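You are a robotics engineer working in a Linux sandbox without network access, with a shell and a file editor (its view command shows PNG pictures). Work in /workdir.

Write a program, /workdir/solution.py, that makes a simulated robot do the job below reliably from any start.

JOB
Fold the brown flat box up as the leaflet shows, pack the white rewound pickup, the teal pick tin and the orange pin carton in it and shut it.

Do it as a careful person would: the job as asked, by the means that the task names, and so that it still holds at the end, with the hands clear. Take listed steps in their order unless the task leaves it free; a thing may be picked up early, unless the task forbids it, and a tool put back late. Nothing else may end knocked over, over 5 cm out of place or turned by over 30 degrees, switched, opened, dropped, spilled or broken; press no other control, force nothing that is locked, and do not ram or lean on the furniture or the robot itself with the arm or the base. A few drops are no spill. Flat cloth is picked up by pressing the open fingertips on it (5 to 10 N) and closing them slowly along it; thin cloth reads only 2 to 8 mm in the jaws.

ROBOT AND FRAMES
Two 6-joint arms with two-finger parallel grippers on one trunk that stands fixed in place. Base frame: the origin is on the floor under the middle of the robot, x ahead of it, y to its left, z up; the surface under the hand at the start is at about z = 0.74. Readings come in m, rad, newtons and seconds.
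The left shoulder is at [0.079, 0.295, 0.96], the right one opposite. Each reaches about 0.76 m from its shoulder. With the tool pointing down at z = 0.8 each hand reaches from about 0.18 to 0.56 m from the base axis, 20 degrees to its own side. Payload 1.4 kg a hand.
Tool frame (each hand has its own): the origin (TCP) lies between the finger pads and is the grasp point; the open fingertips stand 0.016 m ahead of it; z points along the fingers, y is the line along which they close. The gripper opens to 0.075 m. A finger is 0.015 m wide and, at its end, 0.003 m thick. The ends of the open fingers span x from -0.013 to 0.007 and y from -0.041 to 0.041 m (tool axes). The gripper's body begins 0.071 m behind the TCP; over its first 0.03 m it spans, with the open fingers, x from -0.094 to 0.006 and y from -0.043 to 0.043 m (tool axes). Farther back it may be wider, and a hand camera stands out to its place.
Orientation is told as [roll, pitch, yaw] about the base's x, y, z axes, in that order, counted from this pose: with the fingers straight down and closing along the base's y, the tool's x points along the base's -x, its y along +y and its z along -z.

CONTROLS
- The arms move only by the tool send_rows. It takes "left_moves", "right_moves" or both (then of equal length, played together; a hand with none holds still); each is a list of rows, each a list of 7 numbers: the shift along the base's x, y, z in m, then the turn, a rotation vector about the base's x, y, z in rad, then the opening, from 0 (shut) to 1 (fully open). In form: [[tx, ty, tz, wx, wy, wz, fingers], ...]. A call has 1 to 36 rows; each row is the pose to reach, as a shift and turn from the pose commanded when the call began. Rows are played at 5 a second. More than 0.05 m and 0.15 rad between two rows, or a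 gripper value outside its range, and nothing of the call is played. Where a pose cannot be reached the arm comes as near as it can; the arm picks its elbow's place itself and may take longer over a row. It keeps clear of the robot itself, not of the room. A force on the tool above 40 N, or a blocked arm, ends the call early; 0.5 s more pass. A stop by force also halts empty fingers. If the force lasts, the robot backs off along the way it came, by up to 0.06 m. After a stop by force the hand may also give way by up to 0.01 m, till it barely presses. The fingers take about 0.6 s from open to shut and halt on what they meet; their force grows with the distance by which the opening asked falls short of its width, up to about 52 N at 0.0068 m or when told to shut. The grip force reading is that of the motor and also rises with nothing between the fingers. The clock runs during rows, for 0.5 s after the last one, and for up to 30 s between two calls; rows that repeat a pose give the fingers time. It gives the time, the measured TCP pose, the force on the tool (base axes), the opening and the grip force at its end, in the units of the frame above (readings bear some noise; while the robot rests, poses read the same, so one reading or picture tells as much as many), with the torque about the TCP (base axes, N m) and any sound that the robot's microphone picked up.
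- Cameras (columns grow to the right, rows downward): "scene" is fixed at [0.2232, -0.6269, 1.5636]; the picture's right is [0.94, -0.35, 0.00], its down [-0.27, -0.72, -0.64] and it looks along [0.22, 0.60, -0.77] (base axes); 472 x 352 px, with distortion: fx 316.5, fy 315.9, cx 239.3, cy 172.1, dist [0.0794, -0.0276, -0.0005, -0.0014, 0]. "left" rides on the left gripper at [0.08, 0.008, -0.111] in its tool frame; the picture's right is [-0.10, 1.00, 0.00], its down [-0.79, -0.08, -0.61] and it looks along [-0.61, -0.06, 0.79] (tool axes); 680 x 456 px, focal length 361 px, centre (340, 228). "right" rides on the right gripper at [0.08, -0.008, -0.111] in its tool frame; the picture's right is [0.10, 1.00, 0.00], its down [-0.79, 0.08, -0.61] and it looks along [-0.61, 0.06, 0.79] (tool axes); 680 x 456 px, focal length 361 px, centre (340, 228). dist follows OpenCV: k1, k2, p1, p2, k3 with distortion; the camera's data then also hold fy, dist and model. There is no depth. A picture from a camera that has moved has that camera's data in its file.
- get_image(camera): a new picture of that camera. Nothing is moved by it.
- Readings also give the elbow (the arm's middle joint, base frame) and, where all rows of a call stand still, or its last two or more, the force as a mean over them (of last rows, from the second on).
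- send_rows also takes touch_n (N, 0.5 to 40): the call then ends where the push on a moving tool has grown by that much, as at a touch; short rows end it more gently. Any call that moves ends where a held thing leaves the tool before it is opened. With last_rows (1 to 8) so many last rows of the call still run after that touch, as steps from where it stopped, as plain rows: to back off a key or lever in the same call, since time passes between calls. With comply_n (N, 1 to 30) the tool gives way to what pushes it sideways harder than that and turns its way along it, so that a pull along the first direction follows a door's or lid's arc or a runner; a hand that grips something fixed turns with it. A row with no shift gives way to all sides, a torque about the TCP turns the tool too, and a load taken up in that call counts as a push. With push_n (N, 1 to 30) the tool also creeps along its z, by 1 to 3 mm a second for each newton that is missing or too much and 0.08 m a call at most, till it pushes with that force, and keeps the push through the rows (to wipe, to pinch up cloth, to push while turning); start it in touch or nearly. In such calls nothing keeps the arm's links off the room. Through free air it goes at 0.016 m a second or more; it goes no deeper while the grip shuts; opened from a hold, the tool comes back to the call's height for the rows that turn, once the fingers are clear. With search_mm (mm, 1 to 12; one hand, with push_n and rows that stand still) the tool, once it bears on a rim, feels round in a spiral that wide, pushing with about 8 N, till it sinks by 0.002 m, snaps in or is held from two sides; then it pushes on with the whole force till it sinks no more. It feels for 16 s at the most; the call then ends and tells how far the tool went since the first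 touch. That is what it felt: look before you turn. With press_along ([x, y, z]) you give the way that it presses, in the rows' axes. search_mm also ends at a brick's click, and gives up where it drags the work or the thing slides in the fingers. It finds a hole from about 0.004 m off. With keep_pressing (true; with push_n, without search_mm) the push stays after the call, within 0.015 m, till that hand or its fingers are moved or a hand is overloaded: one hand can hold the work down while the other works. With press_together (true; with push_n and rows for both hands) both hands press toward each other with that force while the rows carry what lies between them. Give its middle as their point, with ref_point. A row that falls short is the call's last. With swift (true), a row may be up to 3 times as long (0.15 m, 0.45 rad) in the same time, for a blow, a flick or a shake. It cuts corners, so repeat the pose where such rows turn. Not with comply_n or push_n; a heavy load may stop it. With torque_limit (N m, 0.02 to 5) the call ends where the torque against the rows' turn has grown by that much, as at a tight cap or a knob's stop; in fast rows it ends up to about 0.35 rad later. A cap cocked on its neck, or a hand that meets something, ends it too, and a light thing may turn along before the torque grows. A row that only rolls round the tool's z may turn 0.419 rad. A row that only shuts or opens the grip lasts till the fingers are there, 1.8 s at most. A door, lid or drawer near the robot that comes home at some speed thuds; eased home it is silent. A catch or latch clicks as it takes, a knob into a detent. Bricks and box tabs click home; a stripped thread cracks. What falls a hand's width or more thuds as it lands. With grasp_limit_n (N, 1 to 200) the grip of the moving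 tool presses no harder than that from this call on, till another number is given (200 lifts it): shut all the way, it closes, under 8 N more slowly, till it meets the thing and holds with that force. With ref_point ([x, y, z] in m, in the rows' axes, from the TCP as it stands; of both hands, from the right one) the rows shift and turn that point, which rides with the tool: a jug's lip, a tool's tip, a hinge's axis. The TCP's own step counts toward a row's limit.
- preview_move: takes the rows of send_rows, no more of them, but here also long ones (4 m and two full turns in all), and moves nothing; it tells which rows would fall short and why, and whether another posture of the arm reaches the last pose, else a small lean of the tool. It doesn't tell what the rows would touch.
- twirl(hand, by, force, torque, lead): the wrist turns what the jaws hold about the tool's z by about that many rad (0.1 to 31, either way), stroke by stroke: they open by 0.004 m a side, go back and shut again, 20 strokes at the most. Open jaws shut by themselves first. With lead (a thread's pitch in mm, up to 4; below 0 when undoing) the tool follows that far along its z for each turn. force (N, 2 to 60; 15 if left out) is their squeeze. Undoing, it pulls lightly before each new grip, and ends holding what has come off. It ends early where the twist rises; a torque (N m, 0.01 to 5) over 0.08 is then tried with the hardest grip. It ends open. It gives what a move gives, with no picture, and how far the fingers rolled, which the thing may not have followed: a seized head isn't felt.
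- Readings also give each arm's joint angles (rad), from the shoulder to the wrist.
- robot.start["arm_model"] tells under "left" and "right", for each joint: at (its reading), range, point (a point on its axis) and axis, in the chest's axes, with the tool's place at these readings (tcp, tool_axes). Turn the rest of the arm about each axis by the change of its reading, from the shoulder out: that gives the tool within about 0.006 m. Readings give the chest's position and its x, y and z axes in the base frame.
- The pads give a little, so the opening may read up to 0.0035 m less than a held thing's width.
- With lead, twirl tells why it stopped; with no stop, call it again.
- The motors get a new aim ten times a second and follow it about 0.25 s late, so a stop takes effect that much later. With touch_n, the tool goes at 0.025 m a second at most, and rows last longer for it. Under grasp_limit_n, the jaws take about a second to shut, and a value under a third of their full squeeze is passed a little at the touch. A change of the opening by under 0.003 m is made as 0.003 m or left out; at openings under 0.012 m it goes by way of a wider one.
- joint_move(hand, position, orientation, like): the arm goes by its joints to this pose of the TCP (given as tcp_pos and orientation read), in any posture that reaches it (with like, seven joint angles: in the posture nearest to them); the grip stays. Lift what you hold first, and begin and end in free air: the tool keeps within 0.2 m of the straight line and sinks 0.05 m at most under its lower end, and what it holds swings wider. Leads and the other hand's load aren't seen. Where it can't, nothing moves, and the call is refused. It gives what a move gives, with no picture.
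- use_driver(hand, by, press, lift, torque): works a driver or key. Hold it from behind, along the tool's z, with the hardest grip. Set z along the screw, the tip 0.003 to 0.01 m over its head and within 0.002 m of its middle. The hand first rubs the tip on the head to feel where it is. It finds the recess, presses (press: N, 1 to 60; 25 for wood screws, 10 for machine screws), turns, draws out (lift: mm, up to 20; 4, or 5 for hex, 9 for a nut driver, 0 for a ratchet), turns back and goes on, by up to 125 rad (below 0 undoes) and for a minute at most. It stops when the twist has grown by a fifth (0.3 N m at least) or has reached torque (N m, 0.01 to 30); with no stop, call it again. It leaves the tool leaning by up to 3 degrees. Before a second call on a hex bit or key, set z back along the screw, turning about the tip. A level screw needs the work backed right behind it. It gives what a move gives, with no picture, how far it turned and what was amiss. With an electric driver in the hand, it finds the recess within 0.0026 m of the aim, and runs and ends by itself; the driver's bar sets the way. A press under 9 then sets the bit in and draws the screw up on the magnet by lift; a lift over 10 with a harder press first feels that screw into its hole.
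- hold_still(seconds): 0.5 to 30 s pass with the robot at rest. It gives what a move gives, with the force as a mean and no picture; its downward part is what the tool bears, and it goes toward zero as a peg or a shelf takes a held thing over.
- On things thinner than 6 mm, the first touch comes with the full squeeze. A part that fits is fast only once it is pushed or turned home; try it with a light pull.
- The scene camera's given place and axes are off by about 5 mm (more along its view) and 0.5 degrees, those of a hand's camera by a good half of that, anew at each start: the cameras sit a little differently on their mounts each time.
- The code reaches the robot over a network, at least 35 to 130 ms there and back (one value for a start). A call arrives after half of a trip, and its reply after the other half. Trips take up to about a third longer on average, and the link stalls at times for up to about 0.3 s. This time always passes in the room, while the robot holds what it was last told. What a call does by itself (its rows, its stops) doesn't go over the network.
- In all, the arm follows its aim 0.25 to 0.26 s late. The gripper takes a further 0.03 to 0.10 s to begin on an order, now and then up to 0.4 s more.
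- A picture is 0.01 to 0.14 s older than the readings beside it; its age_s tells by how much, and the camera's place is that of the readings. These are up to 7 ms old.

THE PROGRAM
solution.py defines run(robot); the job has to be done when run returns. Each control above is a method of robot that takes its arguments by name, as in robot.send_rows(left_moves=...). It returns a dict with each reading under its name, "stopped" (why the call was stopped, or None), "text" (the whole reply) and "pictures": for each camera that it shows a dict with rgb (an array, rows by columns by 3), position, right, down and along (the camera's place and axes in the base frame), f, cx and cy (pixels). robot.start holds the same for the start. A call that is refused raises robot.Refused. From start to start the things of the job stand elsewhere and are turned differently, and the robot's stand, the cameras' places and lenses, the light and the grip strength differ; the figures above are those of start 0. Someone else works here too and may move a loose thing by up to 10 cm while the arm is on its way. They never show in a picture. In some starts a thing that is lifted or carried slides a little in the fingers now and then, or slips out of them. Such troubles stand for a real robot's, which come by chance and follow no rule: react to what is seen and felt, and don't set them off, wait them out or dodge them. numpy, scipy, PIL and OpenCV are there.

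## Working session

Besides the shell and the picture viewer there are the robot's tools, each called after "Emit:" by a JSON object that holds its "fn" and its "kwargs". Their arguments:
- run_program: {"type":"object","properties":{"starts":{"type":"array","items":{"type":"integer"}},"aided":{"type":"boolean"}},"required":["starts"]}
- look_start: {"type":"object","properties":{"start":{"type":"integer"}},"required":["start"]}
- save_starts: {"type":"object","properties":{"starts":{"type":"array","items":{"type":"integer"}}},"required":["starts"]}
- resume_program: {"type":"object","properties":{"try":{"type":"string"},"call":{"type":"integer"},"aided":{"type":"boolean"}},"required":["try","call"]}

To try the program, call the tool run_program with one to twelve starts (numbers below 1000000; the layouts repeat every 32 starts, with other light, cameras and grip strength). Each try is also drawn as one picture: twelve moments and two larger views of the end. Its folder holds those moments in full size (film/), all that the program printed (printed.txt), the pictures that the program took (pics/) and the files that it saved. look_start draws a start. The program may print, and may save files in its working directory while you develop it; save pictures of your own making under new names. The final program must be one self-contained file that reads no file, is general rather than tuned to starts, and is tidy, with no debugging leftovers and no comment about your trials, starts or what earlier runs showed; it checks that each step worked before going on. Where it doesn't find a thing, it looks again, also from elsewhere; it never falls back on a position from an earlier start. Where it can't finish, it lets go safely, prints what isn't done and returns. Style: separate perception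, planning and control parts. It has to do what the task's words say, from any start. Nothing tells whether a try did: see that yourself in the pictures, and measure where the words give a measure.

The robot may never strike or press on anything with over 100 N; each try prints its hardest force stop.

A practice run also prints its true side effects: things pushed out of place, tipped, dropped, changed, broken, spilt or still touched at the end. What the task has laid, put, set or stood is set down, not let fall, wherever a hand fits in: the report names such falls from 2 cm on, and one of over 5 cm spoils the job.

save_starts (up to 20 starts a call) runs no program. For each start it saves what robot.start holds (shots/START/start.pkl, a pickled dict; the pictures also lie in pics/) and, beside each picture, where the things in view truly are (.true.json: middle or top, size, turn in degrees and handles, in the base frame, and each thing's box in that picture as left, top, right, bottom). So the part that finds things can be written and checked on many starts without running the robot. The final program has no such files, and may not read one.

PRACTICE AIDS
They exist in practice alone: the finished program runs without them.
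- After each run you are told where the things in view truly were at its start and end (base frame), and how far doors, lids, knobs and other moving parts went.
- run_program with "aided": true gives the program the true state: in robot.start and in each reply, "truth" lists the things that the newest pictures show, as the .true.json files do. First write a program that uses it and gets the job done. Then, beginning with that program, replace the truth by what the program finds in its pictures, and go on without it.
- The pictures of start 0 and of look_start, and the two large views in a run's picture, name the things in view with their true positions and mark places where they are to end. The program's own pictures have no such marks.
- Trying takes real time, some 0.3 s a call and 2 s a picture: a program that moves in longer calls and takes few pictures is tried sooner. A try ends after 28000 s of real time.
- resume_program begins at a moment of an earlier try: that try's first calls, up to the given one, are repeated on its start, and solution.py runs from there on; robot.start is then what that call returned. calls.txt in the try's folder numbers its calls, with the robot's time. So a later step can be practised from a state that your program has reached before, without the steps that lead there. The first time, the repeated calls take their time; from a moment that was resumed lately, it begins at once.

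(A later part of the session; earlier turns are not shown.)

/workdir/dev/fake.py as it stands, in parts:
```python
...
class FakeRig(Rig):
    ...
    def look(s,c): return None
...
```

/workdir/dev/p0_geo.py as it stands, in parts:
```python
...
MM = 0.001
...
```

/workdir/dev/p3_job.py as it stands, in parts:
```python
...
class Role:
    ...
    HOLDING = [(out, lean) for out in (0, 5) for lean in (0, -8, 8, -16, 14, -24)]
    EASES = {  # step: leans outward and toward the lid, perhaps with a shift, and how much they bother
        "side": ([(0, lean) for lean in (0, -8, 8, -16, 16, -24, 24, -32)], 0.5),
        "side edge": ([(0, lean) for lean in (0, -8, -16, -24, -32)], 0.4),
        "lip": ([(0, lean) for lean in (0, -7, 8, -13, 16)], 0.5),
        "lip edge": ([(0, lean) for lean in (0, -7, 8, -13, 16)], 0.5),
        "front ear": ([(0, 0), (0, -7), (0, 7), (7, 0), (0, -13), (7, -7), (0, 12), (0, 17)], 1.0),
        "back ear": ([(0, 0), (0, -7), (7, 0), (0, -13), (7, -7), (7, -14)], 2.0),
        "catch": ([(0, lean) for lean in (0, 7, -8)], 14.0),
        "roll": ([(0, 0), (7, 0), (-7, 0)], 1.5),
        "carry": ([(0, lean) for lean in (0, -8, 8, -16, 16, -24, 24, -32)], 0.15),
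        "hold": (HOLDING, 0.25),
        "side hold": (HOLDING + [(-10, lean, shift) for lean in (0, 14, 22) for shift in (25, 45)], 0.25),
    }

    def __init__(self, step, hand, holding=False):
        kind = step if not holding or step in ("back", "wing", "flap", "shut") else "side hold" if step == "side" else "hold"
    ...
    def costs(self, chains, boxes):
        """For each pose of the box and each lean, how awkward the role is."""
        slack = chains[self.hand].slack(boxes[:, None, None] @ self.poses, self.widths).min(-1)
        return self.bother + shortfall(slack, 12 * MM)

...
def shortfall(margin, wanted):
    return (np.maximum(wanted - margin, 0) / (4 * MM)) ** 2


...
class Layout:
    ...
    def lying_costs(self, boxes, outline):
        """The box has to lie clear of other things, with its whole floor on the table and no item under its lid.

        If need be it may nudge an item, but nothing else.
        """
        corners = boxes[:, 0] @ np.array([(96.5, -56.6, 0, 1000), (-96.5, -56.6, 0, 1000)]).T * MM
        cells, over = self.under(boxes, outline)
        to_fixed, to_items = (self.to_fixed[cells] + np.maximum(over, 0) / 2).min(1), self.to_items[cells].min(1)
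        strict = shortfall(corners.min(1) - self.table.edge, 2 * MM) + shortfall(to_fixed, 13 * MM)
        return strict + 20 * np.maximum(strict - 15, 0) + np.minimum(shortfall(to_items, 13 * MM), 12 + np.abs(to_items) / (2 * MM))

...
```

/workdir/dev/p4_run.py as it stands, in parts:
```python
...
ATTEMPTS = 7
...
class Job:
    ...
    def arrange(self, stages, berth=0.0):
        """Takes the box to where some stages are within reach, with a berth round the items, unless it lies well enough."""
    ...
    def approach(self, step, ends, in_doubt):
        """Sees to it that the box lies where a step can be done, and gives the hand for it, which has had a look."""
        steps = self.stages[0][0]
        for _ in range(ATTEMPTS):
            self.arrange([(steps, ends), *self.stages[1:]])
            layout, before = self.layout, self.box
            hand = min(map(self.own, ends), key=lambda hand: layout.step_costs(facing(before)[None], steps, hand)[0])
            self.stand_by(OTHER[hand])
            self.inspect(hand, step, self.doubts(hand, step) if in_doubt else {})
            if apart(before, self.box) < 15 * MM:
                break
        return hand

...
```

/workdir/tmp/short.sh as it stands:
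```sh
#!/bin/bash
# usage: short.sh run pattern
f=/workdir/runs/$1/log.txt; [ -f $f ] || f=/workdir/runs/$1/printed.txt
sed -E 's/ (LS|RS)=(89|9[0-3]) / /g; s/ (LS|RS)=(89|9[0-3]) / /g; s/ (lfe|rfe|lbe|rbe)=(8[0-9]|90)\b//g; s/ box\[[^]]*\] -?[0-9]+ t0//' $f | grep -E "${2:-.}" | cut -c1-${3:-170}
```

```bash
cd /workdir; tmp/short.sh 106_start38 . 190 | grep -n -A60 '^carton:' | head -75; tmp/short.sh 106_start54 . 190 | grep -B4 -A8 '^tin:'
```

```text
170:carton: it isn't where it was
171-[308] 966s setback: rw=95 |l tip[-329.3, -19.0, 201.3] P[-0.3, -0.4, -3.4] w0 |r tip[243.0, -23.7, 179.5] P[-0.1, 0.0, 0.4] w75
172-  [313] fit side r n180 s0.93 d[0.9, 1.1, 0.7] -0.1 rw=102/95
173-carton right [-1.6  1.5]
174-[323] 995s picked: BW=41 rw=95 |r tip[237.6, 74.3, 4.8] P[0.3, -0.0, -1.1] w33
175-[324] 998s over: FW=89 top=84 IW=95 BW=41 lid=3 |r tip[-13.3, 4.9, 62.2] P[0.3, -0.3, 1.1] w33
176-[326] 1001s put: FW=89 top=84 IW=95 BW=41 lid=3 |r tip[-13.0, 4.1, 8.7] P[-0.1, -0.2, -2.1] w33
177-  [329] fit side r n183 s0.93 d[0.7, 0.5, 0.5] -0.2 rw=102/95
178-[332] 1016s packed: FW=89 top=84 IW=95 BW=41 lid=3 flap=72 lw=93 |r tip[303.2, -100.9, 200.1] P[-0.1, -0.2, -0.4] w0
179-  in box carton [-14.2   5.8]
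180-  [335] fit shut l n253 s0.97 d[0.1, 0.9, 0.5] 0.0 lw=107/93 rw=101/95
181-shut left 0
182-[336] 1025s felt 47.0: FW=89 top=84 IW=95 BW=41 lw=93 rw=95 |r tip[86.2, -49.2, 47.3] P[-3.9, 0.8, -2.6] w0
183-[337] 1027s held: FW=89 top=84 IW=95 BW=41 lw=93 rw=95 |r tip[87.6, -49.4, 42.9] P[3.9, -1.3, -10.1] w0
184-[339] 1032s upright: FW=89 top=84 IW=95 BW=91 lid=17 flap=72 lw=93 rw=95 |l tip[-10.1, -6.7, 115.2] P[-1.0, -2.3, 0.4] w75 |r tip[87.7, -48.3, 43.7] P[2.8, 0.5, -11.2] w0
185-[340] 1034s over: FW=89 top=84 IW=95 lid=56 flap=72 lw=93 rw=95 |l tip[-10.9, -31.4, 85.0] P[-0.6, -1.2, -1.3] w75 |r tip[87.9, -49.2, 43.3] P[2.2, -1.0, -11.7] w0
186-[341] 1036s bent [-0.5 -5.7 -1.7] 1.5 118: FW=89 top=84 IW=95 BW=86 lid=54 flap=114 lw=93 rw=95 |l tip[-11.5, -8.7, 76.3] P[0.1, -0.5, -1.0] w46
187-[342] 1037s bent [-0.9 -7.2 -3.3] 0.1 113: FW=89 top=84 IW=95 BW=88 lid=50 flap=118 lw=93 rw=95 |l tip[-11.1, -8.7, 78.2] P[0.1, -2.4, -1.7] w44
188-[343] 1039s bent [-1.7 -9.9 -5.1] 0.0 109: FW=89 top=84 IW=95 BW=88 lid=46 flap=115 lw=93 rw=95 |l tip[-10.3, -7.0, 80.3] P[1.3, -2.6, -4.0] w45
189-[344] 1040s blocked [ -1.7 -11.7  -7.6] 0.0: FW=89 top=84 IW=95 BW=85 lid=57 flap=115 lw=93 rw=95 |l tip[-10.3, -9.1, 71.9] P[0.9, -3.2, -4.2] w45
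190-[346] 1044s bent [ -2.  -17.5  -5.6] 1.5 118: FW=89 top=84 IW=95 BW=86 lid=40 flap=113 lw=93 rw=95 |l tip[-10.0, 3.5, 83.2] P[0.2, -3.2, -1.3] w45
191-   resumed 0
192-[348] 1047s blocked [ -2.2 -19.8  -6.5] 0.0: FW=89 top=84 IW=95 BW=87 lid=35 flap=112 lw=93 rw=95 |l tip[-9.8, 3.6, 84.6] P[0.3, -6.1, -1.3] w44
193-shut: the flap doesn't go into the box
194-[349] 1049s setback: FW=89 top=84 IW=95 BW=91 lid=32 flap=88 lw=93 rw=95 |l tip[-9.4, -7.5, 86.9] P[-0.5, -6.4, 0.0] w62 |r tip[86.4, -49.6, 42.4] P[7.6, -1.7, -7.6] w0
195-  [359] fit shut l n231 s0.95 d[-13.0, -11.3, -0.3] 13.0 BW?=48/73 lid?=30/28 rw=101/95 flap=63/72
196-  [362] fit shut l n251 s0.96 d[1.4, 0.1, 0.6] 0.2 BW?=48/73 lid?=29/28 lw=102/93 flap=85/72
197-shut left 1
198-[363] 1092s felt 47.0: FW=89 top=84 IW=95 BW=49 flap=72 lw=93 rw=95 |r tip[85.8, -47.9, 46.8] P[-1.1, 0.1, -0.9] w0
199-[364] 1093s held: FW=89 top=84 IW=95 BW=49 flap=72 lw=93 rw=95 |r tip[87.6, -48.3, 42.9] P[2.4, -1.8, -11.8] w0
200-[366] 1098s upright: FW=89 top=84 IW=95 lid=55 flap=72 lw=93 rw=95 |l tip[-11.6, -31.5, 86.6] P[-0.5, -1.2, -0.4] w75 |r tip[87.0, -47.8, 43.3] P[3.3, 0.6, -10.4] w0
201-[367] 1099s over: FW=89 top=84 IW=95 lid=59 flap=72 lw=93 rw=95 |l tip[-11.3, -33.1, 84.2] P[-0.6, -0.6, -0.8] w75 |r tip[87.2, -48.4, 43.0] P[3.1, -1.5, -10.7] w0
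202-[368] 1102s bent [ 0.9 -0.2  0.5] 1.5 118: FW=89 top=84 IW=95 BW=84 lid=69 flap=113 lw=93 rw=95 |l tip[-12.9, -15.3, 72.1] P[0.2, 1.3, -1.3] w40
203-[369] 1103s bent [ 0.9 -0.1  0.6] 1.5 118: FW=89 top=84 IW=95 BW=84 lid=69 flap=113 lw=93 rw=95 |l tip[-12.9, -15.4, 72.0] P[0.1, 1.2, -1.1] w40
204-[370] 1104s bent [ 0.8 -0.2  0.4] 1.4 118: FW=89 top=84 IW=95 BW=84 lid=69 flap=113 lw=93 rw=95 |l tip[-12.8, -15.2, 72.2] P[0.5, 1.4, -1.8] w40
205-[371] 1105s bent [ 0.2 -0.5 -1.1] 1.4 118: FW=89 top=84 IW=95 BW=84 lid=74 flap=113 lw=92 rw=95 |l tip[-12.2, -18.1, 65.3] P[1.6, 3.1, -4.4] w40
206-[372] 1106s bent [-0.   0.3 -0.3] 1.3 118: FW=89 top=84 IW=95 lid=77 flap=112 lw=92 rw=94 |l tip[-12.0, -20.1, 60.3] P[1.4, 2.8, -3.9] w40
207-[373] 1107s dipped [-0.5 -0.7 -1.7]: FW=89 top=84 IW=95 lid=79 flap=113 lw=92 rw=94 |l tip[-11.5, -20.2, 57.3] P[1.4, 3.1, -4.3] w39
208-[376] 1111s low [-0.7 -0.3 -1.5]: FW=89 top=84 IW=95 BW=86 lid=83 flap=113 lw=92 |l tip[-11.3, -21.1, 51.7] P[0.6, 2.7, -2.8] w40
209-[377] 1114s peeled: FW=89 top=84 IW=95 BW=86 lid=88 flap=90 lw=92 |l tip[-13.3, -29.2, 51.4] P[-0.1, -2.3, -1.9] w57
210-[378] 1115s pressed: lbe=92 FW=89 top=84 IW=95 BW=89 lid=95 flap=85 lw=91 |l tip[-14.4, -30.8, 46.8] P[0.6, -2.0, -8.6] w62
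211-[380] 1124s shut: FW=89 top=84 IW=95 BW=87 lid=95 flap=85 lw=91 rw=94 |l tip[-11.3, -36.1, 117.5] P[0.3, -0.0, 0.1] w62
212-  [383] fit shut l n261 s0.95 d[-2.5, -9.9, 0.1] -0.1 BW?=86/87 lid?=90/95 lw=98/91 rw=100/94 flap=66/85
213-[388] 1156s end: lw=91
214-DONE
[289] 936s packed: FW=89 top=84 IW=95 BW=40 lid=1 flap=73 lw=94 |l tip[-70.7, -1.4, 149.4] P[-0.1, 0.0, 0.8] w0
  in box pickup [-60.3   7.2]
tin right [-4.7  4.2]
[296] 959s picked: lid=1 rw=93 |r tip[289.7, 163.3, 2.9] P[0.2, 0.1, -0.2] w0
tin: the jaws didn't shut on it as they should
[296] 959s setback: lid=1 rw=93 |l tip[-351.2, -82.0, 198.2] P[0.5, -0.0, 3.8] w0 |r tip[289.7, 163.3, 2.9] P[0.2, 0.1, -0.2] w0
  [302] fit side r n179 s0.90 d[-5.7, -0.1, 0.7] 0.4 rw=101/93
tin right [-4.4 -0.6]
[318] 1000s picked: rw=93 |r tip[359.2, 174.6, 4.8] P[0.2, 0.3, -0.6] w46
[319] 1004s over: FW=89 top=84 IW=95 BW=40 lid=1 rw=93 |r tip[44.5, 5.4, 63.7] P[0.9, -0.2, -3.0] w46
[321] 1006s put: FW=89 top=84 IW=95 BW=40 lid=1 |r tip[45.5, 4.3, 7.9] P[0.4, -0.1, -3.4] w46
  [324] fit side r n179 s0.92 d[0.5, 0.9, 1.1] -0.3 rw=101/93
[324] 1011s packed: FW=89 top=84 IW=95 BW=40 lid=1 flap=73 rw=93 |r tip[68.4, -1.2, 149.2] P[-0.2, 0.3, -0.9] w0
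```

```bash
cd /workdir/dev; python3 - <<'E'
import re
p='p3_job.py'; s=open(p).read()
s=s.replace('''        """For each pose of the box and each lean, how awkward the role is."""
        slack = chains[self.hand].slack(boxes[:, None, None] @ self.poses, self.widths).min(-1)
        return self.bother + shortfall(slack, 12 * MM)''','''        """For each pose of the box and each lean, how awkward the role is. Beyond the reach that grows steeply."""
        slack = chains[self.hand].slack(boxes[:, None, None] @ self.poses, self.widths).min(-1)
        return self.bother + shortfall(slack, 12 * MM) + 16 * shortfall(slack, -4 * MM)''')
s=s.replace('for lean in (0, 7, -8)], 14.0)','for lean in (0, 7, -8)], 20.0)')
s=s.replace('''        return strict + 20 * np.maximum(strict - 15, 0) + np.minimum(shortfall(to_items, 13 * MM), 12 + np.abs(to_items) / (2 * MM))''',
'''        nudging = np.minimum(shortfall(to_items, 13 * MM), 12 + np.abs(to_items) / (2 * MM))
        return strict + 20 * np.maximum(strict - 15, 0) + nudging''')
open(p,'w').write(s)
p='p4_run.py'; s=open(p).read()
s=s.replace('''        """Sees to it that the box lies where a step can be done, and gives the hand for it, which has had a look."""
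        steps = self.stages[0][0]
        for _ in range(ATTEMPTS):
            self.arrange([(steps, ends), *self.stages[1:]])''','''        """Sees to it that the box lies where a step can be done, and gives the hand for it, which has had a look.

        After a failed try the place is chosen for this step alone.
        """
        steps, later = self.stages[0][0], [] if in_doubt else self.stages[1:]
        for _ in range(ATTEMPTS):
            self.arrange([(steps, ends), *later])''')
open(p,'w').write(s)
E
(timeout 400 python3 quick.py 8 0 12 28 > ../tmp/q_a.txt 2>&1 &) ; (timeout 400 python3 quick.py 24 29 30 31 > ../tmp/q_b.txt 2>&1 &); cat build.py; cat p0_geo.py
```

```text
"""concatenate the parts into one self-contained file"""
import re,sys
out=sys.argv[1] if len(sys.argv)>1 else '/workdir/solution.py'
parts=[]
for n in ('p0_geo','p1_vis','p2_ctl','p3_job','p4_run'):
    lines=[l.rstrip('\n') for l in open(f'/workdir/dev/{n}.py') if '# DEV' not in l]
    parts.append('\n'.join(lines).strip('\n'))
text='\n\n\n'.join(parts)+'\n'
text=re.sub(r'\n{3,}(    )',r'\n\n\1',text)
text=re.sub(r'\n{4,}','\n\n\n',text)
open(out,'w').write(text)
compile(text,out,'exec')
print(len(text.splitlines()),'lines')
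"""Folds a flat mailer box, packs three small things in it and shuts it."""
import re
from collections import defaultdict
from functools import lru_cache
from itertools import product

import cv2
import numpy as np
from scipy.ndimage import distance_transform_edt, gaussian_filter1d, map_coordinates
from scipy.optimize import least_squares
from scipy.spatial import cKDTree
from scipy.spatial.transform import Rotation

# ============================================================================
# Geometry: poses, the box, the hand and the arm
# ============================================================================

MM = 0.001
DEG = np.pi / 180
TABLE_Z = 0.74
CARD = 3 * MM
X, Y, Z = np.eye(3)
TOOL_DOWN = np.diag([-1.0, 1.0, -1.0])
HANDS = ("left", "right")


def turn(vector):
    """The matrix of a rotation vector."""
    return cv2.Rodrigues(np.asarray(vector, float).reshape(3, 1))[0]


def turn_vector(matrix):
    return Rotation.from_matrix(matrix).as_rotvec()


def pose(position=(0, 0, 0), rotation=None):
    result = np.eye(4)
    result[:3, 3] = position
    if rotation is not None:
        result[:3, :3] = rotation
    return result


def inverse(frame):
    return pose(-frame[:3, :3].T @ frame[:3, 3], frame[:3, :3].T)


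def apply(frame, points):
    return np.asarray(points, float) @ frame[:3, :3].T + frame[:3, 3]


def about(point, vector):
    """The motion that turns by a rotation vector about a point."""
    rotation = turn(vector)
    return pose(np.asarray(point) - rotation @ point, rotation)


def blend(first, second, share):
    swing = turn_vector(second[:3, :3] @ first[:3, :3].T)
    return pose(first[:3, 3] + share * (second[:3, 3] - first[:3, 3]), turn(share * swing) @ first[:3, :3])


def distance(first, second):
    """The shift and the angle between two poses."""
    return np.linalg.norm(second[:3, 3] - first[:3, 3]), np.linalg.norm(turn_vector(second[:3, :3] @ first[:3, :3].T))


def on_table(x, y, yaw):
    return pose((x, y, TABLE_Z), turn(yaw * Z))


def yaw_of(frame):
    return np.arctan2(frame[1, 0], frame[0, 0])


def wrap(angle, period=2 * np.pi):
    return (angle + period / 2) % period - period / 2


def unit(vector):
    return vector / np.linalg.norm(vector, axis=-1, keepdims=True)


def dot(first, second):
    return np.sum(first * second, -1)


class Panel:
    """One stiff piece of the blank, in the flat blank's frame (mm).

    The frame lies on the table under the middle of the box's floor: x runs to
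    the right along the long walls and y toward the lid.
    """

    def __init__(self, parent, hinge, axis, outline, creases):
        self.parent = parent
        self.hinge = np.array([*hinge, 1.5]) * MM
        self.axis = np.array(axis, float)
        self.outline = np.array(outline, float) * MM
        self.creases = creases


def make_panels():
    def both_halves(half):
        return half + [(-x, y) for x, y in half[::-1]]

    panels = {
        "floor": Panel(None, (0, 0), X, both_halves([(96.5, -56.6), (96.5, 56.6)]), (0, 1, 2, 3)),
        "front": Panel("floor", (0, -56.6), -X, both_halves([(98, -99.7), (98, -56.6)]), (1, 3)),
        "top": Panel("front", (0, -99.7), -X, both_halves([(94, -106.5), (94.3, -99.7)]), (1, 3)),
        "inner": Panel("top", (0, -106.5), -X, both_halves(
            [(36, -147.7), (38, -150.7), (69, -150.7), (71, -147.7), (91, -147.7), (94, -106.5)]), (5,)),
        "back": Panel("floor", (0, 56.6), X, both_halves([(96.5, 56.6), (96.5, 99.8)]), (1, 3)),
        "lid": Panel("back", (0, 99.8), X, both_halves([(92, 99.8), (92, 202.6)]), (0, 1, 2, 3)),
        "flap": Panel("lid", (0, 202.6), X, both_halves([(88, 202.6), (76, 238.2)]), (3,)),
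    }
    for name, s in (("right", 1), ("left", -1)):
        def sided(outline, s=s):
            return [(s * x, y) for x, y in outline]

        panels[name + " side"] = Panel("floor", (s * 96.5, 0), -s * Y, sided(
            [(96.5, -53), (139.9, -53), (139.9, 53), (96.5, 53)]), (0, 2, 3))
        panels[name + " front ear"] = Panel(name + " side", (0, -53), -X, sided(
            [(100, -53), (100, -109.1), (128.1, -109.1), (138, -89.4), (138, -53)]), (4,))
        panels[name + " back ear"] = Panel(name + " side", (0, 53), X, sided(
            [(99.6, 53), (99.6, 104.1), (128.1, 104.1), (138, 84.1), (138, 53)]), (4,))
        panels[name + " wing"] = Panel("lid", (s * 92, 0), -s * Y, sided(
            [(92, 107.9), (100.5, 109.6), (109.7, 116.1), (119.1, 129.2), (127.5, 145.4), (127.5, 183.1),
             (92, 196.8)]), (6,))
    return panels


PANELS = make_panels()
SLOTS = [np.array([(s * 35, -52.5), (s * 72, -52.5), (s * 72, -47.1), (s * 35, -47.1)]) * MM for s in (1, -1)]


def panel_frames(angles):
    """For each panel, the motion from its place in the flat blank to its folded place."""
    frames = {}
    for name, panel in PANELS.items():
        fold = about(panel.hinge, panel.axis * angles.get(name, 0.0))
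        frames[name] = frames[panel.parent] @ fold if panel.parent else fold
    return frames


class Item:
    """A thing to pack, as a prism (mm): its outline, and the heights between which it shows its colour."""

    def __init__(self, length, width, rounding, coloured):
        angles = np.arange(0.5, 24) * np.pi / 12
        rim = np.c_[np.cos(angles), np.sin(angles)]
        self.length, self.width, self.rounding = length, width, rounding
        self.outline = (np.sign(rim) * [length / 2 - rounding, width / 2 - rounding] + rounding * rim) * MM
        self.coloured = np.concatenate([np.c_[self.outline, np.full(24, height * MM)] for height in coloured])

    def surface(self):
        points = block((-self.length / 2, -self.width / 2, 0), (self.length / 2, self.width / 2, 17), 4)
        return points[self.distance(points) < 0.5 * MM]

    def distance(self, points):
        """From its outline, for points in its own frame."""
        beyond = np.abs(points[..., :2]) - (np.array([self.length, self.width]) / 2 - self.rounding) * MM
        return np.linalg.norm(np.maximum(beyond, 0), axis=-1) + np.minimum(beyond.max(-1), 0) - self.rounding * MM


ITEMS = {"pickup": Item(70, 18, 9, (13, 16)), "tin": Item(48, 48, 24, (10, 16)), "carton": Item(50, 34, 0, (0, 17))}


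def finger_edges(width=0.0):
    """Points along the long edges of both fingers, in the tool's frame."""
    z = np.arange(16.0, -50.0, -1.0)
    slanted = np.interp(z, [-50, -45, -35, -20, 0, 16], [-98, -75, -52, -36, -17, -4])
    thickness = np.interp(z, [-60, -30, -10, 0, 16], [27, 14, 7, 5, 2.5])
    return np.concatenate([np.c_[x, side * (y * MM + width / 2) / MM, z] * MM for side in (-1, 1)
                           for x in (slanted, 0 * z + 7) for y in (0 * z, thickness)])


def block(low, high, spacing):
    """Points all over the faces of a block (mm)."""
    axes = [np.linspace(a, b, max(2, int((b - a) / spacing) + 1)) for a, b in zip(low, high)]
    points = np.stack(np.meshgrid(*axes), -1).reshape(-1, 3)
    return points[((points == low) | (points == high)).any(1)] * MM


GRIPPER_BODY = block((-94, -55, -101), (6, 55, -71), 10)
WRIST_AND_CAMERA = np.r_[block((-74, -30, -260), (-14, 30, -101), 12), block((-14, -15, -150), (80, 15, -125), 12),
                         apply(pose((0.08, 0, -0.111), turn(-0.66 * Y)), block((-21, -29, -23), (21, 29, 3), 8))]


def hand_points(width):
    """Points all over a hand, in the tool's frame."""
    half = width / MM / 2 + 27
    return np.r_[finger_edges(width)[::3], block((-98, -half, -71), (7, half, -50), 10), GRIPPER_BODY, WRIST_AND_CAMERA]


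def within(outline, points):
    """Which points lie inside a convex outline."""
    hull = cv2.convexHull(np.float32(outline / MM))[:, 0] * MM
    sides, offsets = np.roll(hull, -1, 0) - hull, points[:, None, :2] - hull
    return (sides[:, 0] * offsets[..., 1] - sides[:, 1] * offsets[..., 0] >= 0).all(1)


def over_floor(box, point):
    return bool(within(PANELS["floor"].outline, apply(inverse(box), [point]))[0])


def outer_gap(name, frame, points):
    """The least distance of the points over a panel from its outer face."""
    local = apply(inverse(frame), points)
    over = within(PANELS[name].outline, local)
    return -local[over, 2].max() if over.any() else np.inf


class Chain:
    """Forward and inverse kinematics of one arm, as its motors reckon them."""

    JOINTS = [0, 1, 3, 4, 5, 6]
    BEAM_FACE, BEAM_LEVEL, BEAM_HALF, SHOULDER = 0.138, 0.823, 0.02, 0.034
    BODY_BALLS = np.array([(82, -126, 46), (-26, -90, 72)]) * MM  # x, z and radius, in the tool's frame
    FINGER_BALLS = np.array([(-65, -76, 68), (-16, -50, 56), (-5, -1, 40)]) * MM

    def __init__(self, start, hand):
        model = start["arm_model"][hand]
        chest = np.array(start["chest position"])
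        self.home = np.array(model["at"])[self.JOINTS]
        self.limits = np.array(model["range"])[self.JOINTS]
        self.points = np.array(model["point"])[self.JOINTS] + chest
        self.axes = unit(np.array(model["axis"])[self.JOINTS])
        self.tool = pose(np.array(model["tcp"]) + chest,
                         Rotation.from_matrix(np.array(model["tool_axes"]).T).as_matrix())
        self.drift = np.zeros(3)  # From the told to the true place of a hand that is near the chest.

    def links(self, joints):
        """The tool's pose and a point and the direction of each joint's axis."""
        frame, points, axes = np.eye(4), [], []
        for point, axis, change in zip(self.points, self.axes, joints - self.home):
            points.append(apply(frame, point))
            axes.append(frame[:3, :3] @ axis)
            frame = frame @ about(point, axis * change)
        return frame @ self.tool, np.array(points), np.array(axes)

    def forward(self, joints):
        return self.links(joints)[0]

    def solve(self, goal, joints):
        """The joint angles nearest to the goal, and by how much they miss it."""
        for _ in range(30):
            tool, points, axes = self.links(joints)
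            error = np.r_[goal[:3, 3] - tool[:3, 3], 0.2 * turn_vector(goal[:3, :3] @ tool[:3, :3].T)]
            if np.abs(error).max() < 2e-5:
                break
            jacobian = np.vstack([np.cross(axes, tool[:3, 3] - points).T, 0.2 * axes.T])
            step = np.linalg.solve(jacobian.T @ jacobian + 1e-5 * np.eye(6), jacobian.T @ error)
            joints = np.clip(joints + step * min(1.0, 0.4 / np.abs(step).max()), *self.limits.T)
        return joints, np.linalg.norm(error)

    def margin(self, joints):
        return np.minimum(joints - self.limits[:, 0], self.limits[:, 1] - joints).min()

    def slack(self, tools, width=0.0):
        """For many true poses of the tool, about how far (m) each is from the end of the reach and from the chest."""
        across, fingers, place = tools[..., :3, 0], tools[..., :3, 2], tools[..., :3, 3]
        wrist = place - 0.1663 * fingers - 0.044 * across - [*self.points[0, :2], self.points[1, 2]]
        outward = unit(wrist * [1, 1, 0])
        sideways = np.cross(Z, outward)
        link = unit(fingers - dot(fingers, sideways)[..., None] * sideways)
        span = wrist - 0.074 * link - 0.02 * outward
        length = np.linalg.norm(span, axis=-1)
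        forearm = np.arctan2(dot(span, outward), span[..., 2]) + 0.24 + np.arccos(
            np.clip((length ** 2 - 0.0061) / (0.5044 * length), -1, 1))
        pitch = wrap(np.arctan2(dot(link, outward), link[..., 2]) - forearm)
        roll = np.arccos(np.clip(dot(across, np.cross(sideways, link)), -1, 1))
        return np.min([0.51 - length, 0.15 * (1.5 - np.abs(pitch)), 0.15 * (2.0 - roll),
                       self.off_chest(pose(-self.drift) @ tools, width)], 0)

    def off_chest(self, tools, width):
        """For many poses that the tool is told, how far the hand stays from the robot's own body."""
        margins = []
        for (x, z, radius), spread in [*product(self.BODY_BALLS, [0]), *product(self.FINGER_BALLS, (-0.47, 0.47))]:
            centre = (tools[..., :3, 3] + x * tools[..., :3, 0] + z * tools[..., :3, 2]
                      + spread * np.asarray(width)[..., None] * tools[..., :3, 1])
            ahead, aside = centre[..., 0] - self.BEAM_FACE, np.abs(centre[..., 2] - self.BEAM_LEVEL) - self.BEAM_HALF
            beam = np.where(ahead > 0, np.hypot(ahead, np.maximum(aside, 0)), np.maximum(ahead, aside))
            shoulder = np.linalg.norm(centre[..., :2] - self.points[0, :2], axis=-1) - self.SHOULDER
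            margins.append(np.minimum(beam, shoulder) - radius)
        return np.min(margins, 0)

    def way_off_chest(self, tool, width):
        """The least shift that keeps the hand off the robot's body."""
        gap, *nearby = self.off_chest(np.array([pose(shift) @ tool for shift in (0 * X, MM * X, MM * Y, MM * Z)]), width)
        return max(3 * MM - gap, 0) * unit(np.array(nearby) - gap)
```

```bash
cd /workdir/dev; cat p1_vis.py
```

```text
from p0_geo import *  # DEV
# ============================================================================
# Perception
# ============================================================================

UNSEEN_EDGE = 0.15
CARD_WARMTH = 0.48


class Shot:
    """A picture with its camera's pose in the base frame."""

    def __init__(self, picture, hand=None, joints=None):
        self.hand, self.joints = hand, joints
        axes = np.array([picture["right"], picture["down"], picture["along"]], float).T
        self.told = pose(picture["position"], Rotation.from_matrix(axes).as_matrix())
        self.camera = self.told
        self.focal = np.array([picture["f"], picture.get("fy", picture["f"])])
        self.centre = np.array([picture["cx"], picture["cy"]]) - 0.5
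        self.distortion = picture.get("dist")
        self.rgb = cv2.GaussianBlur(np.asarray(picture["rgb"], np.float32), (0, 0), 0.7)
        self.light = self.rgb.mean(-1)
        logs = np.log(self.rgb + 4)
        self.warmth = logs[..., 0] - logs[..., 2]
        self.green = logs[..., 1] - (logs[..., 0] + logs[..., 2]) / 2
        self.hidden = np.zeros(self.light.shape, np.uint8)
        self.balance()

    def balance(self):
        """Takes the camera's colour cast out. The mat is grey, and card is warmer than it by a fixed amount."""
        plain = (self.light > 70) & (self.green > -0.1) & (self.green < 0.18)
        counts, bins = np.histogram(self.warmth[plain], 130, (-0.405, 0.895))
        counts, casts = np.sqrt(gaussian_filter1d(counts.astype(float), 3)), np.arange(-0.3, 0.301, 0.01)
        mat, card = (np.interp(casts + warmer, bins[:-1] + 0.005, counts) for warmer in (0, CARD_WARMTH))
        self.warmth -= float(casts[np.argmax((mat + 0.7 * card) * (1 - 3 * casts ** 2))])
        grey = plain & (np.abs(self.warmth) < 0.1) & (self.light < 185)
        self.green -= np.median(self.green[grey]) if grey.any() else 0.0
        self.mat_light = np.median(self.light[grey]) if grey.any() else 120.0

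    def hide_gripper(self, tool, width):
        """Marks the part of the picture that the camera's own gripper covers."""
        fingers = finger_edges(width)
        finger = np.r_[fingers[len(fingers) // 2:], np.array([(7, 27, -45), (7, 27, -71), (7, 0, -71)]) * MM + width / 2 * Y]
        for part in (finger, finger * [1, -1, 1], GRIPPER_BODY):
            pixels = self.pixels(apply(inverse(self.told) @ tool, part))
            cv2.fillConvexPoly(self.hidden, cv2.convexHull(np.int32(np.clip(pixels, -2000, 2000))), 1)
        self.hidden = cv2.dilate(self.hidden, np.ones((11, 11), np.uint8))

    def tints(self):
        """Warmth, green and lightness, each against that of the grey mat."""
        return self.warmth, self.green, self.light / self.mat_light

    def on_level(self, pixel, height):
        """The point at a height that a pixel of an undistorted picture shows."""
        ray = self.camera[:3, :3] @ [*((pixel - self.centre) / self.focal), 1.0]
        return self.camera[:3, 3] + ray * (height - self.camera[2, 3]) / min(ray[2], -1e-3)

    def pixels(self, points):
        """Pixels of points given in the camera's frame."""
        flat = points[..., :2] / np.maximum(points[..., 2:], 0.01)
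        if self.distortion is not None:
            k1, k2, p1, p2, k3 = self.distortion
            a, b = np.clip(flat[..., 0], -1.1, 1.1), np.clip(flat[..., 1], -1.1, 1.1)
            r2 = a * a + b * b
            gain = 1 + k1 * r2 + k2 * r2 ** 2 + k3 * r2 ** 3
            flat = np.stack([a * gain + 2 * p1 * a * b + p2 * (r2 + 2 * a * a),
                             b * gain + p1 * (r2 + 2 * b * b) + 2 * p2 * a * b], -1)
        return flat * self.focal + self.centre

    def project(self, points):
        return self.pixels(apply(inverse(self.camera), points))

    def inside(self, pixels, border=1):
        height, width = self.light.shape
        return ((pixels[..., 0] >= border) & (pixels[..., 0] <= width - 1 - border)
                & (pixels[..., 1] >= border) & (pixels[..., 1] <= height - 1 - border))

    def cut_edges(self):
        """From 0 where the picture is smooth, over a little on a plain line, to 1 on the dark flutes of cut card."""
        light = np.log(self.light + 10)
        slope = np.linalg.norm([cv2.Sobel(image, cv2.CV_32F, *order) / 8 for image in (light, self.warmth)
                                for order in ((1, 0), (0, 1))], axis=0)
        flutes = cv2.morphologyEx(light, cv2.MORPH_BLACKHAT, np.ones((7, 7), np.uint8)) * (self.warmth > 0.25)
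        strength = 0.3 * np.minimum(slope / 0.08, 1) + 0.7 * np.minimum(flutes / 0.3, 1)
        return np.where(self.hidden > 0, UNSEEN_EDGE, cv2.GaussianBlur(strength, (0, 0), 1.2))

    def card_evidence(self):
        """+1 where the picture shows card, -1 where it shows something else, 0 where the robot may hide it."""
        card = (self.warmth > 0.28) & (self.warmth < 0.95) & (self.green > 0.0) & (self.green < 0.25)
        return np.where((self.light < 55) | (self.hidden > 0), 0.0, np.where(card, 1.0, -1.0)).astype(np.float32)


def sample(image, pixels):
    return map_coordinates(image, [pixels[..., 1], pixels[..., 0]], order=1, cval=0.0)


def box_template(angles, eye, cell, size):
    """What the box covers of the table as +1 with a rim of -1, for an eye given in the box's frame."""
    mask, frames = np.zeros((size, size), np.uint8), panel_frames(angles)
    for name, panel in PANELS.items():
        corners = apply(frames[name], np.c_[panel.outline, np.full(len(panel.outline), CARD)])
        shadow = eye + (corners - eye) * (eye[2] - CARD) / np.maximum(eye[2] - corners[:, 2:], 0.05)
        cv2.fillPoly(mask, [np.round((shadow[:, :2] / cell + size // 2) * 16).astype(np.int32)], 1, shift=4)
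    width = 2 * int(round(0.016 / cell)) + 1
    kernel = cv2.getStructuringElement(cv2.MORPH_ELLIPSE, (width, width))
    rim = cv2.dilate(mask, kernel) - mask
    core = cv2.erode(mask, kernel)
    return mask - 0.6 * core.astype(np.float32) - rim


def search_box(shots, guess, angles, reach, turns, cell=0.004):
    """The box's pose by a template search on the table's plane, within a reach and some turns of a guess."""
    size, centre, yaws = 2 * int(0.28 / cell) + 1, guess[:2, 3], yaw_of(guess) + turns * DEG
    steps = np.arange(-int(reach / cell) - size // 2, int(reach / cell) + size // 2 + 1) * cell
    xs, ys = np.meshgrid(centre[0] + steps, centre[1] + steps)
    ground = np.stack([xs, ys, np.full_like(xs, TABLE_Z + CARD)], -1)
    evidence = sum(sample(shot.card_evidence(), shot.project(ground)) for shot in shots)
    evidence = np.clip(evidence, -1, 1).astype(np.float32)
    template = box_template(angles, apply(inverse(guess), shots[0].camera[:3, 3]), cell, size).astype(np.float32)
    best = (-np.inf, None)
    for yaw in yaws:
        warp = cv2.getRotationMatrix2D((size // 2, size // 2), -yaw / DEG, 1.0)
        scores = cv2.matchTemplate(evidence, cv2.warpAffine(template, warp, (size, size)), cv2.TM_CCORR)
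        row, column = np.unravel_index(scores.argmax(), scores.shape)
        if scores[row, column] > best[0]:
            place = row + size // 2, column + size // 2
            best = (scores[row, column], on_table(xs[place], ys[place], yaw))
    return best[1]


def rim_points(step=4 * MM):
    """Points along every panel's rim: the panel, the point, the outward direction and whether the rim is cut there."""
    names, points, normals, cut = [], [], [], []
    loops = [(name, panel.outline, panel.creases, 1) for name, panel in PANELS.items()]
    for name, loop, creases, way in loops + [("floor", slot, (), -1) for slot in SLOTS]:
        ends = np.roll(loop, -1, 0)
        way *= np.sign(np.sum(loop[:, 0] * ends[:, 1] - loop[:, 1] * ends[:, 0]))
        for index, (a, b) in enumerate(zip(loop, ends)):
            length = np.linalg.norm(b - a)
            count = int((length - 4 * MM) / step)
            along = (b - a) / length
            for distance in 2 * MM + (np.arange(count) + 0.5) / max(count, 1) * (length - 4 * MM):
                names.append(name)
                points.append([*(a + distance * along), CARD / 2])
                normals.append([way * along[1], -way * along[0], 0])
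                cut.append(index not in creases)
    return np.array(names), np.array(points), np.array(normals), np.array(cut)


RIM_NAMES, RIM_POINTS, RIM_NORMALS, RIM_CUT = rim_points()


def fold_points(frames, names, points):
    result = np.empty_like(points)
    for name in set(names):
        chosen = names == name
        result[chosen] = apply(frames[name], points[chosen])
    return result


def draw_box(shot, view, frames):
    """The box's silhouette, where view is the box's pose in the camera's frame."""
    mask = np.zeros(shot.light.shape, np.uint8)

    def corners(name, loop, height):
        points = apply(view @ frames[name], np.c_[loop, np.full(len(loop), height)])
        return np.round(np.clip(shot.pixels(points), -4000, 4000) * 16).astype(np.int32)

    for name in frames:
        low, high = corners(name, PANELS[name].outline, 0.0), corners(name, PANELS[name].outline, CARD)
        for face in (low, high):
            cv2.fillPoly(mask, [face], 1, shift=4)
        for i in range(len(low)):
            cv2.fillConvexPoly(mask, np.array([low[i - 1], low[i], high[i], high[i - 1]]), 1, shift=4)
        if name == "floor":
            for slot in SLOTS:
                cv2.fillPoly(mask, [corners(name, slot, CARD)], 0, shift=4)
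    return mask


def steepest(lines, steps, index):
    """Where each line, sampled at half-pixel steps, falls most steeply in the three pixels after an index."""
    window = np.clip(index[:, None] + np.arange(-1, 8), 0, len(steps) - 1)
    fall = np.maximum(-np.diff(np.take_along_axis(lines, window, 1), axis=1), 0) ** 2 + 1e-9
    return steps[index + 3] + (fall @ (np.arange(-3.5, 4) * 0.5)) / fall.sum(1)


def softened(errors, span):
    """Residuals in which matches that are off by much of the searched span count little."""
    return 0.7 * np.sign(errors) * np.sqrt(np.log1p((6 * errors / span) ** 2))


class Matches:
    """Where a picture shows the card's border near the silhouette of the box as believed."""

    def __init__(self, shot, view, angles, span):
        frames = panel_frames(angles)

        def pixels(points):
            return shot.pixels(apply(view, fold_points(frames, RIM_NAMES, points)))

        middle = pixels(RIM_POINTS)
        along = unit(pixels(RIM_POINTS + 1e-4 * np.cross(Z, RIM_NORMALS)) - middle + 1e-9)
        normal = np.c_[along[:, 1], -along[:, 0]]
        normal *= np.sign(np.sum(normal * (pixels(RIM_POINTS + 1e-4 * RIM_NORMALS) - middle), 1))[:, None]
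        face = np.sign(np.sum(normal * (pixels(RIM_POINTS + 1e-4 * Z) - middle), 1))
        points = RIM_POINTS + face[:, None] * Z * CARD / 2
        here = pixels(points)
        steps = np.arange(-span - 3, span + 3.01, 0.5)
        lines = here[:, None] + normal[:, None] * steps[:, None]
        depth = apply(view, fold_points(frames, RIM_NAMES, points))[:, 2]
        free = sample(draw_box(shot, view, frames).astype(np.float32), here + 2.5 * normal) < 0.1
        usable = free & shot.inside(lines).all(1) & (depth > 0.04) & (sample(shot.hidden, here) == 0)

        warmth, green, light = (sample(image, lines) for image in (shot.warmth, shot.green, shot.light))
        brown = np.maximum(warmth - 6 * np.maximum(0.02 - green, 0), 0)  # Wood is as warm as card, but less green.
        drop = brown[:, :-6] - brown[:, 6:]
        lit = np.minimum(light[:, :-6], light[:, 6:]) > 42
        weight = np.exp(-0.5 * (steps[3:-3] / (1.2 * span)) ** 2)
        index = np.clip((drop * lit * weight).argmax(1), 1, drop.shape[1] - 2)
        rows = np.arange(len(index))
        found = usable & lit[rows, index] & (drop[rows, index] > 0.15) & (warmth[rows, index] < 1.1)
        offset = steepest(sample(shot.rgb[..., 0] - shot.rgb[..., 2], lines), steps, index)

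        self.shot = shot
        self.expected = RIM_NAMES[usable & (light[:, len(steps) // 2] > 42)]
        self.names, self.points, self.normal = RIM_NAMES[found], points[found], normal[found]
        self.target = (here + normal * offset[:, None])[found]

    def errors(self, view, angles):
        points = fold_points(panel_frames(angles), self.names, self.points)
        return np.sum((self.shot.pixels(apply(view, points)) - self.target) * self.normal, 1)


def nudged(frame, change):
    """A frame turned and shifted in its own axes."""
    return frame @ pose(change[3:6], turn(change[:3]))


class BoxFit:
    """The box's pose and fold angles, fitted to its silhouette in one picture.

    spread holds the uncertainty of the turn and the shift in the box's axes; loose maps the folds that
    may have moved to their uncertainty.
    """

    def __init__(self, shot, box, angles, spread, loose=None, spans=(20, 14, 9, 6, 4, 3)):
        loose = loose or {}
        scale = np.r_[spread, list(loose.values())]
        view = inverse(shot.camera) @ box

        def state(x):
            change = x * scale
            bent = {name: angles.get(name, 0.0) + step for name, step in zip(loose, change[6:])}
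            return nudged(view, change), {**angles, **bent}

        x = np.zeros(len(scale))
        for span in spans:
            matches = Matches(shot, *state(x), span)
            solution = least_squares(lambda x: np.r_[softened(matches.errors(*state(x)), span), x], x, max_nfev=15)
            x = solution.x
        self.shot = shot
        self.view, self.angles = state(x)
        self.box = shot.camera @ self.view
        self.information = (solution.jac.T @ solution.jac / np.outer(scale, scale))[:6, :6]
        self.agreeing = matches.names[np.abs(matches.errors(self.view, self.angles)) < 1.2]
        self.expected = matches.expected
        self.count = len(self.agreeing)
        self.share = self.count / max(len(self.expected), 1)

    def merit(self):
        """Of two fits to one picture, the better one agrees along its border and covers more of the card."""
        return self.share * self.shot.card_evidence()[draw_box(self.shot, self.view, panel_frames(self.angles)) > 0].sum()


def fit_blank(shot, guess):
    """The flat blank as seen by a camera whose pose is known only roughly."""
    return BoxFit(shot, guess, {}, np.r_[[0.06] * 3, [0.02] * 3])


def branch(name):
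    """A panel and all that hang on it."""
    return [name] + [far for near, panel in PANELS.items() if panel.parent == name for far in branch(near)]


def scan_fold(shot, view, angles, name, choices):
    """The angle of a fold at which the box best covers the card in a picture, with its cut edges on sharp lines."""
    rest = draw_box(shot, view, {key: frame for key, frame in panel_frames(angles).items() if key not in branch(name)})
    border = cv2.morphologyEx(rest, cv2.MORPH_GRADIENT, np.ones((7, 7), np.uint8))
    evidence, edges = shot.card_evidence(), shot.cut_edges()
    edges = np.where(border > 0, np.minimum(edges, UNSEEN_EDGE), edges)
    chosen = np.isin(RIM_NAMES, branch(name)) & RIM_CUT
    area = cv2.contourArea(np.float32(PANELS[name].outline * shot.focal[0] / np.linalg.norm(view[:3, 3])))
    scores = []
    for angle in choices:
        frames = panel_frames({**angles, name: angle})
        pixels = shot.pixels(apply(view, fold_points(frames, RIM_NAMES[chosen], RIM_POINTS[chosen])))
        sharp = np.where(shot.inside(pixels), sample(edges, pixels), UNSEEN_EDGE)
        scores.append(sharp.mean() + 0.5 * evidence[draw_box(shot, view, frames) > 0].sum() / area)
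    shot.scores = scores  # DEV
    return choices[np.argmax(scores)]


def read_box(shot, box, angles, loose, doubts):
    """The best fit of the box near where it was, or failing that within a hand's breadth.

    Loose folds may have moved a little; doubts maps those that may be anywhere to their ranges. All in degrees.
    """
    angles = {name: angle * DEG for name, angle in angles.items()}
    loose = {name: 6 * DEG for name in (*loose, *doubts)}
    spread = np.array([0.015, 0.015, 0.04, 0.006, 0.006, 0.002])
    fit = BoxFit(shot, box, angles, spread, loose)
    if fit.share < 0.8:
        found = search_box([shot], box, angles, 0.13, np.arange(-45, 46, 3))
        fit = max(fit, BoxFit(shot, found, angles, spread, loose), key=BoxFit.merit)
    if not doubts:
        return fit
    angles = dict(fit.angles)
    for name, (low, high) in doubts.items():
        angles[name] = scan_fold(shot, fit.view, angles, name, np.arange(low, high + 1, 2) * DEG)
    return BoxFit(shot, on_table(*fit.box[:2, 3], yaw_of(fit.box)), angles, spread, loose, spans=(9, 6, 4, 3))


class MountFit:
    """How a hand's camera truly sits on its mount, fitted to the outline of the hand's own fingertips."""

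    SPREAD = np.array([0.005, 0.005, 0.005, 0.002, 0.002, 0.004])
    OUTLINE = np.array([(7, 10.7, -24), (7, 6.86, -15), (7, 5.41, -8), (7, 4.03, 0), (7, 2.08, 11), (7, 1.6, 12.15),
                        (7, 0.6, 12.15), (-8.65, 0, 11), (-18.3, 0, 0), (-27.2, 0, -14)]) * MM
    SAMPLES = (9, 7, 8, 11, 0, 4, 0, 11, 14)

    def __init__(self, shots, on_tool, width):
        light = np.mean([shot.light for shot in shots], 0)
        ends = np.array([(a + (b - a) * (k + 0.45) / count, a + (b - a) * (k + 0.55) / count) + width / 2 * Y
                         for a, b, count in zip(self.OUTLINE, self.OUTLINE[1:], self.SAMPLES) for k in range(count)])
        ends = np.r_[ends, ends[:, ::-1] * [1, -1, 1]]

        def pixels(x):
            return shots[0].pixels(apply(inverse(nudged(on_tool, x * self.SPREAD)), ends))

        x = np.zeros(6)
        for span in (14, 10, 6, 3, 2):
            here, along = pixels(x).mean(1), unit(np.diff(pixels(x), axis=1)[:, 0])
            normal = np.c_[-along[:, 1], along[:, 0]]
            steps = np.arange(-span - 3, span + 3.01, 0.5)
            lines = sample(light, here[:, None] + normal[:, None] * steps[:, None])
            rise = (lines[:, 6:] - lines[:, :-6]) * (lines[:, :-6] < 85)
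            found = rise.max(1) > 22
            target = here + normal * steepest(-lines, steps, rise.argmax(1))[:, None]
            solution = least_squares(lambda x: np.r_[softened(dot(pixels(x).mean(1) - target, normal)[found], span), x], x)
            x = solution.x
        self.change, self.weight = x * self.SPREAD, np.linalg.qr(solution.jac)[1] / self.SPREAD
        self.share = np.mean(found & (np.abs(dot(pixels(x).mean(1) - target, normal)) < 0.7))


class Sighting:
    """An item's pose on the table or on the box's floor, fitted to the outline of a patch of its colour."""

    DIRECTIONS = np.array([(np.cos(angle), np.sin(angle)) for angle in np.arange(24) * np.pi / 12])

    def __init__(self, shot, item, pixels, box):
        middle = shot.on_level(pixels.mean(0), TABLE_Z + item.coloured[:, 2].mean())
        level = TABLE_Z + CARD * over_floor(box, middle)
        scale = np.linalg.norm(middle - shot.camera[:3, 3]) / shot.focal[0]
        reach = (pixels @ self.DIRECTIONS.T).max(0) + 0.5

        def placed(x):
            return pose((*(middle[:2] + 0.02 * x[:2]), level), turn(x[2] * Z))

        def residuals(x):
            errors = (shot.project(apply(placed(x), item.coloured)) @ self.DIRECTIONS.T).max(0) - reach
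            return errors - np.clip(errors.mean(), -1.5, 1.5)

        yaw = min(np.arange(0, 180, 15) * DEG, key=lambda yaw: np.sum(residuals(np.array([0, 0, yaw])) ** 2))
        solution = least_squares(residuals, [0, 0, yaw], max_nfev=20)
        self.pose = placed(solution.x)
        self.doubt = (np.sqrt(np.mean(solution.fun ** 2)) + 0.5) * scale


def colour_masks(shot, name):
    """The pixels that surely have an item's colour, and masks that may each hold the whole of it."""
    warmth, green, light = shot.tints()
    if name == "pickup":
        grey = (np.abs(warmth) < 0.25) & (np.abs(green) < 0.08)
        stands_out = (light > 1.42) | (shot.light > 1.55 * cv2.medianBlur(np.uint8(shot.light), 81))
        # The lowest bound serves where so much paper is in view that it has been taken for the mat.
        return grey & stands_out, [grey & (light > bound) for bound in (0.75, 1.42, 1.6)]
    if name == "tin":
        teal = (warmth < -0.18) & (green > 0.1)
        return teal, [(warmth < -0.3) & (green > 0.17), teal, (warmth < -0.09) & (green > 0.05)]
    red = (warmth / 2 - green > 0.33) & (light > 0.3)
    return red & (warmth > 0.9), [red, (warmth > 0.45) | (light > 1.55)]


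def sight(shot, name, box):
    """Every patch in a hand's picture that looks like an item and is seen whole."""
    sure, masks = colour_masks(shot, name)
    sightings = []
    for mask in masks:
        mask = cv2.morphologyEx(np.uint8(mask), cv2.MORPH_OPEN, np.ones((3, 3), np.uint8))
        mask = cv2.morphologyEx(mask, cv2.MORPH_CLOSE, np.ones((5, 5), np.uint8))
        for contour in cv2.findContours(mask, cv2.RETR_EXTERNAL, cv2.CHAIN_APPROX_NONE)[0]:
            pixels = contour[:, 0]
            whole = shot.inside(pixels, 3).all() and not shot.hidden[pixels[:, 1], pixels[:, 0]].any()
            if whole and 150 < cv2.contourArea(contour) < 40000:
                patch = cv2.fillPoly(np.zeros_like(mask), [contour], 1) > 0
                if sure[patch].mean() > 0.04:
                    sightings.append(Sighting(shot, ITEMS[name], pixels.astype(float), box))
    return [sighting for sighting in sightings if sighting.doubt < 2.2 * MM]


class Table:
    """Where the table bears more than the blank and the items, and where its near edge runs."""

    CELL = 4 * MM
    CORNER = np.array([0.0, -0.6])

    def __init__(self, shots, box, items):
        xs, ys = np.meshgrid(np.arange(225), np.arange(300), indexing="ij")
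        self.ground = ground = np.dstack([np.dstack([xs, ys]) * self.CELL + self.CORNER, np.full(xs.shape, TABLE_Z)])
        bare, seen = np.zeros((2, *xs.shape))
        for shot in shots:
            warmth, green, light = shot.tints()
            mat = (np.abs(warmth) < 0.15) & (np.abs(green) < 0.06) & (light > 0.55) & (light < 1.3)
            pixels = shot.project(ground)
            shown = sample(np.float32(shot.hidden == 0), pixels) * (apply(inverse(shot.camera), ground)[..., 2] > 0.05)
            bare += shown * sample(np.float32(mat), pixels)
            seen += shown
        blank = np.zeros(xs.shape, np.uint8)
        for panel in PANELS.values():
            cv2.fillPoly(blank, [self.cells(apply(box, np.c_[panel.outline, panel.outline[:, 0] * 0]))[:, ::-1]], 1)
        blank = cv2.dilate(blank, np.ones((5, 5), np.uint8)) > 0
        free = cv2.morphologyEx(np.uint8((bare > 0.45 * seen + 0.1) | blank), cv2.MORPH_OPEN, np.ones((5, 5), np.uint8))
        labels = cv2.connectedComponents(free, connectivity=4)[1]
        free = labels == labels[tuple(self.cells(box[:3, 3]))]
        mat = free & ~blank
        columns = mat.any(0) & (np.abs(ground[0, :, 1] - box[1, 3]) < 0.3)
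        self.edge = self.CORNER[0] + np.percentile(mat.argmax(0)[columns], 30) * self.CELL
        rows = mat.any(1) & (np.abs(ground[:, 0, 0] - self.edge - 0.2) < 0.15)
        left_edge = ground[0, -1, 1] - np.median(mat[:, ::-1].argmax(1)[rows]) * self.CELL
        free |= np.abs(ground[..., 1] - left_edge - 0.035) < 0.05
        for name, place in items.items():
            free |= ITEMS[name].distance(apply(inverse(place), ground)) < 16 * MM
        taken = np.uint8(~free & (ground[..., 0] > self.edge + 0.02))
        self.taken = cv2.morphologyEx(taken, cv2.MORPH_OPEN, np.ones((3, 3), np.uint8)) > 0

    def cells(self, points):
        return np.clip(np.round((points[..., :2] - self.CORNER) / self.CELL), 0, (224, 299)).astype(np.int32)
```

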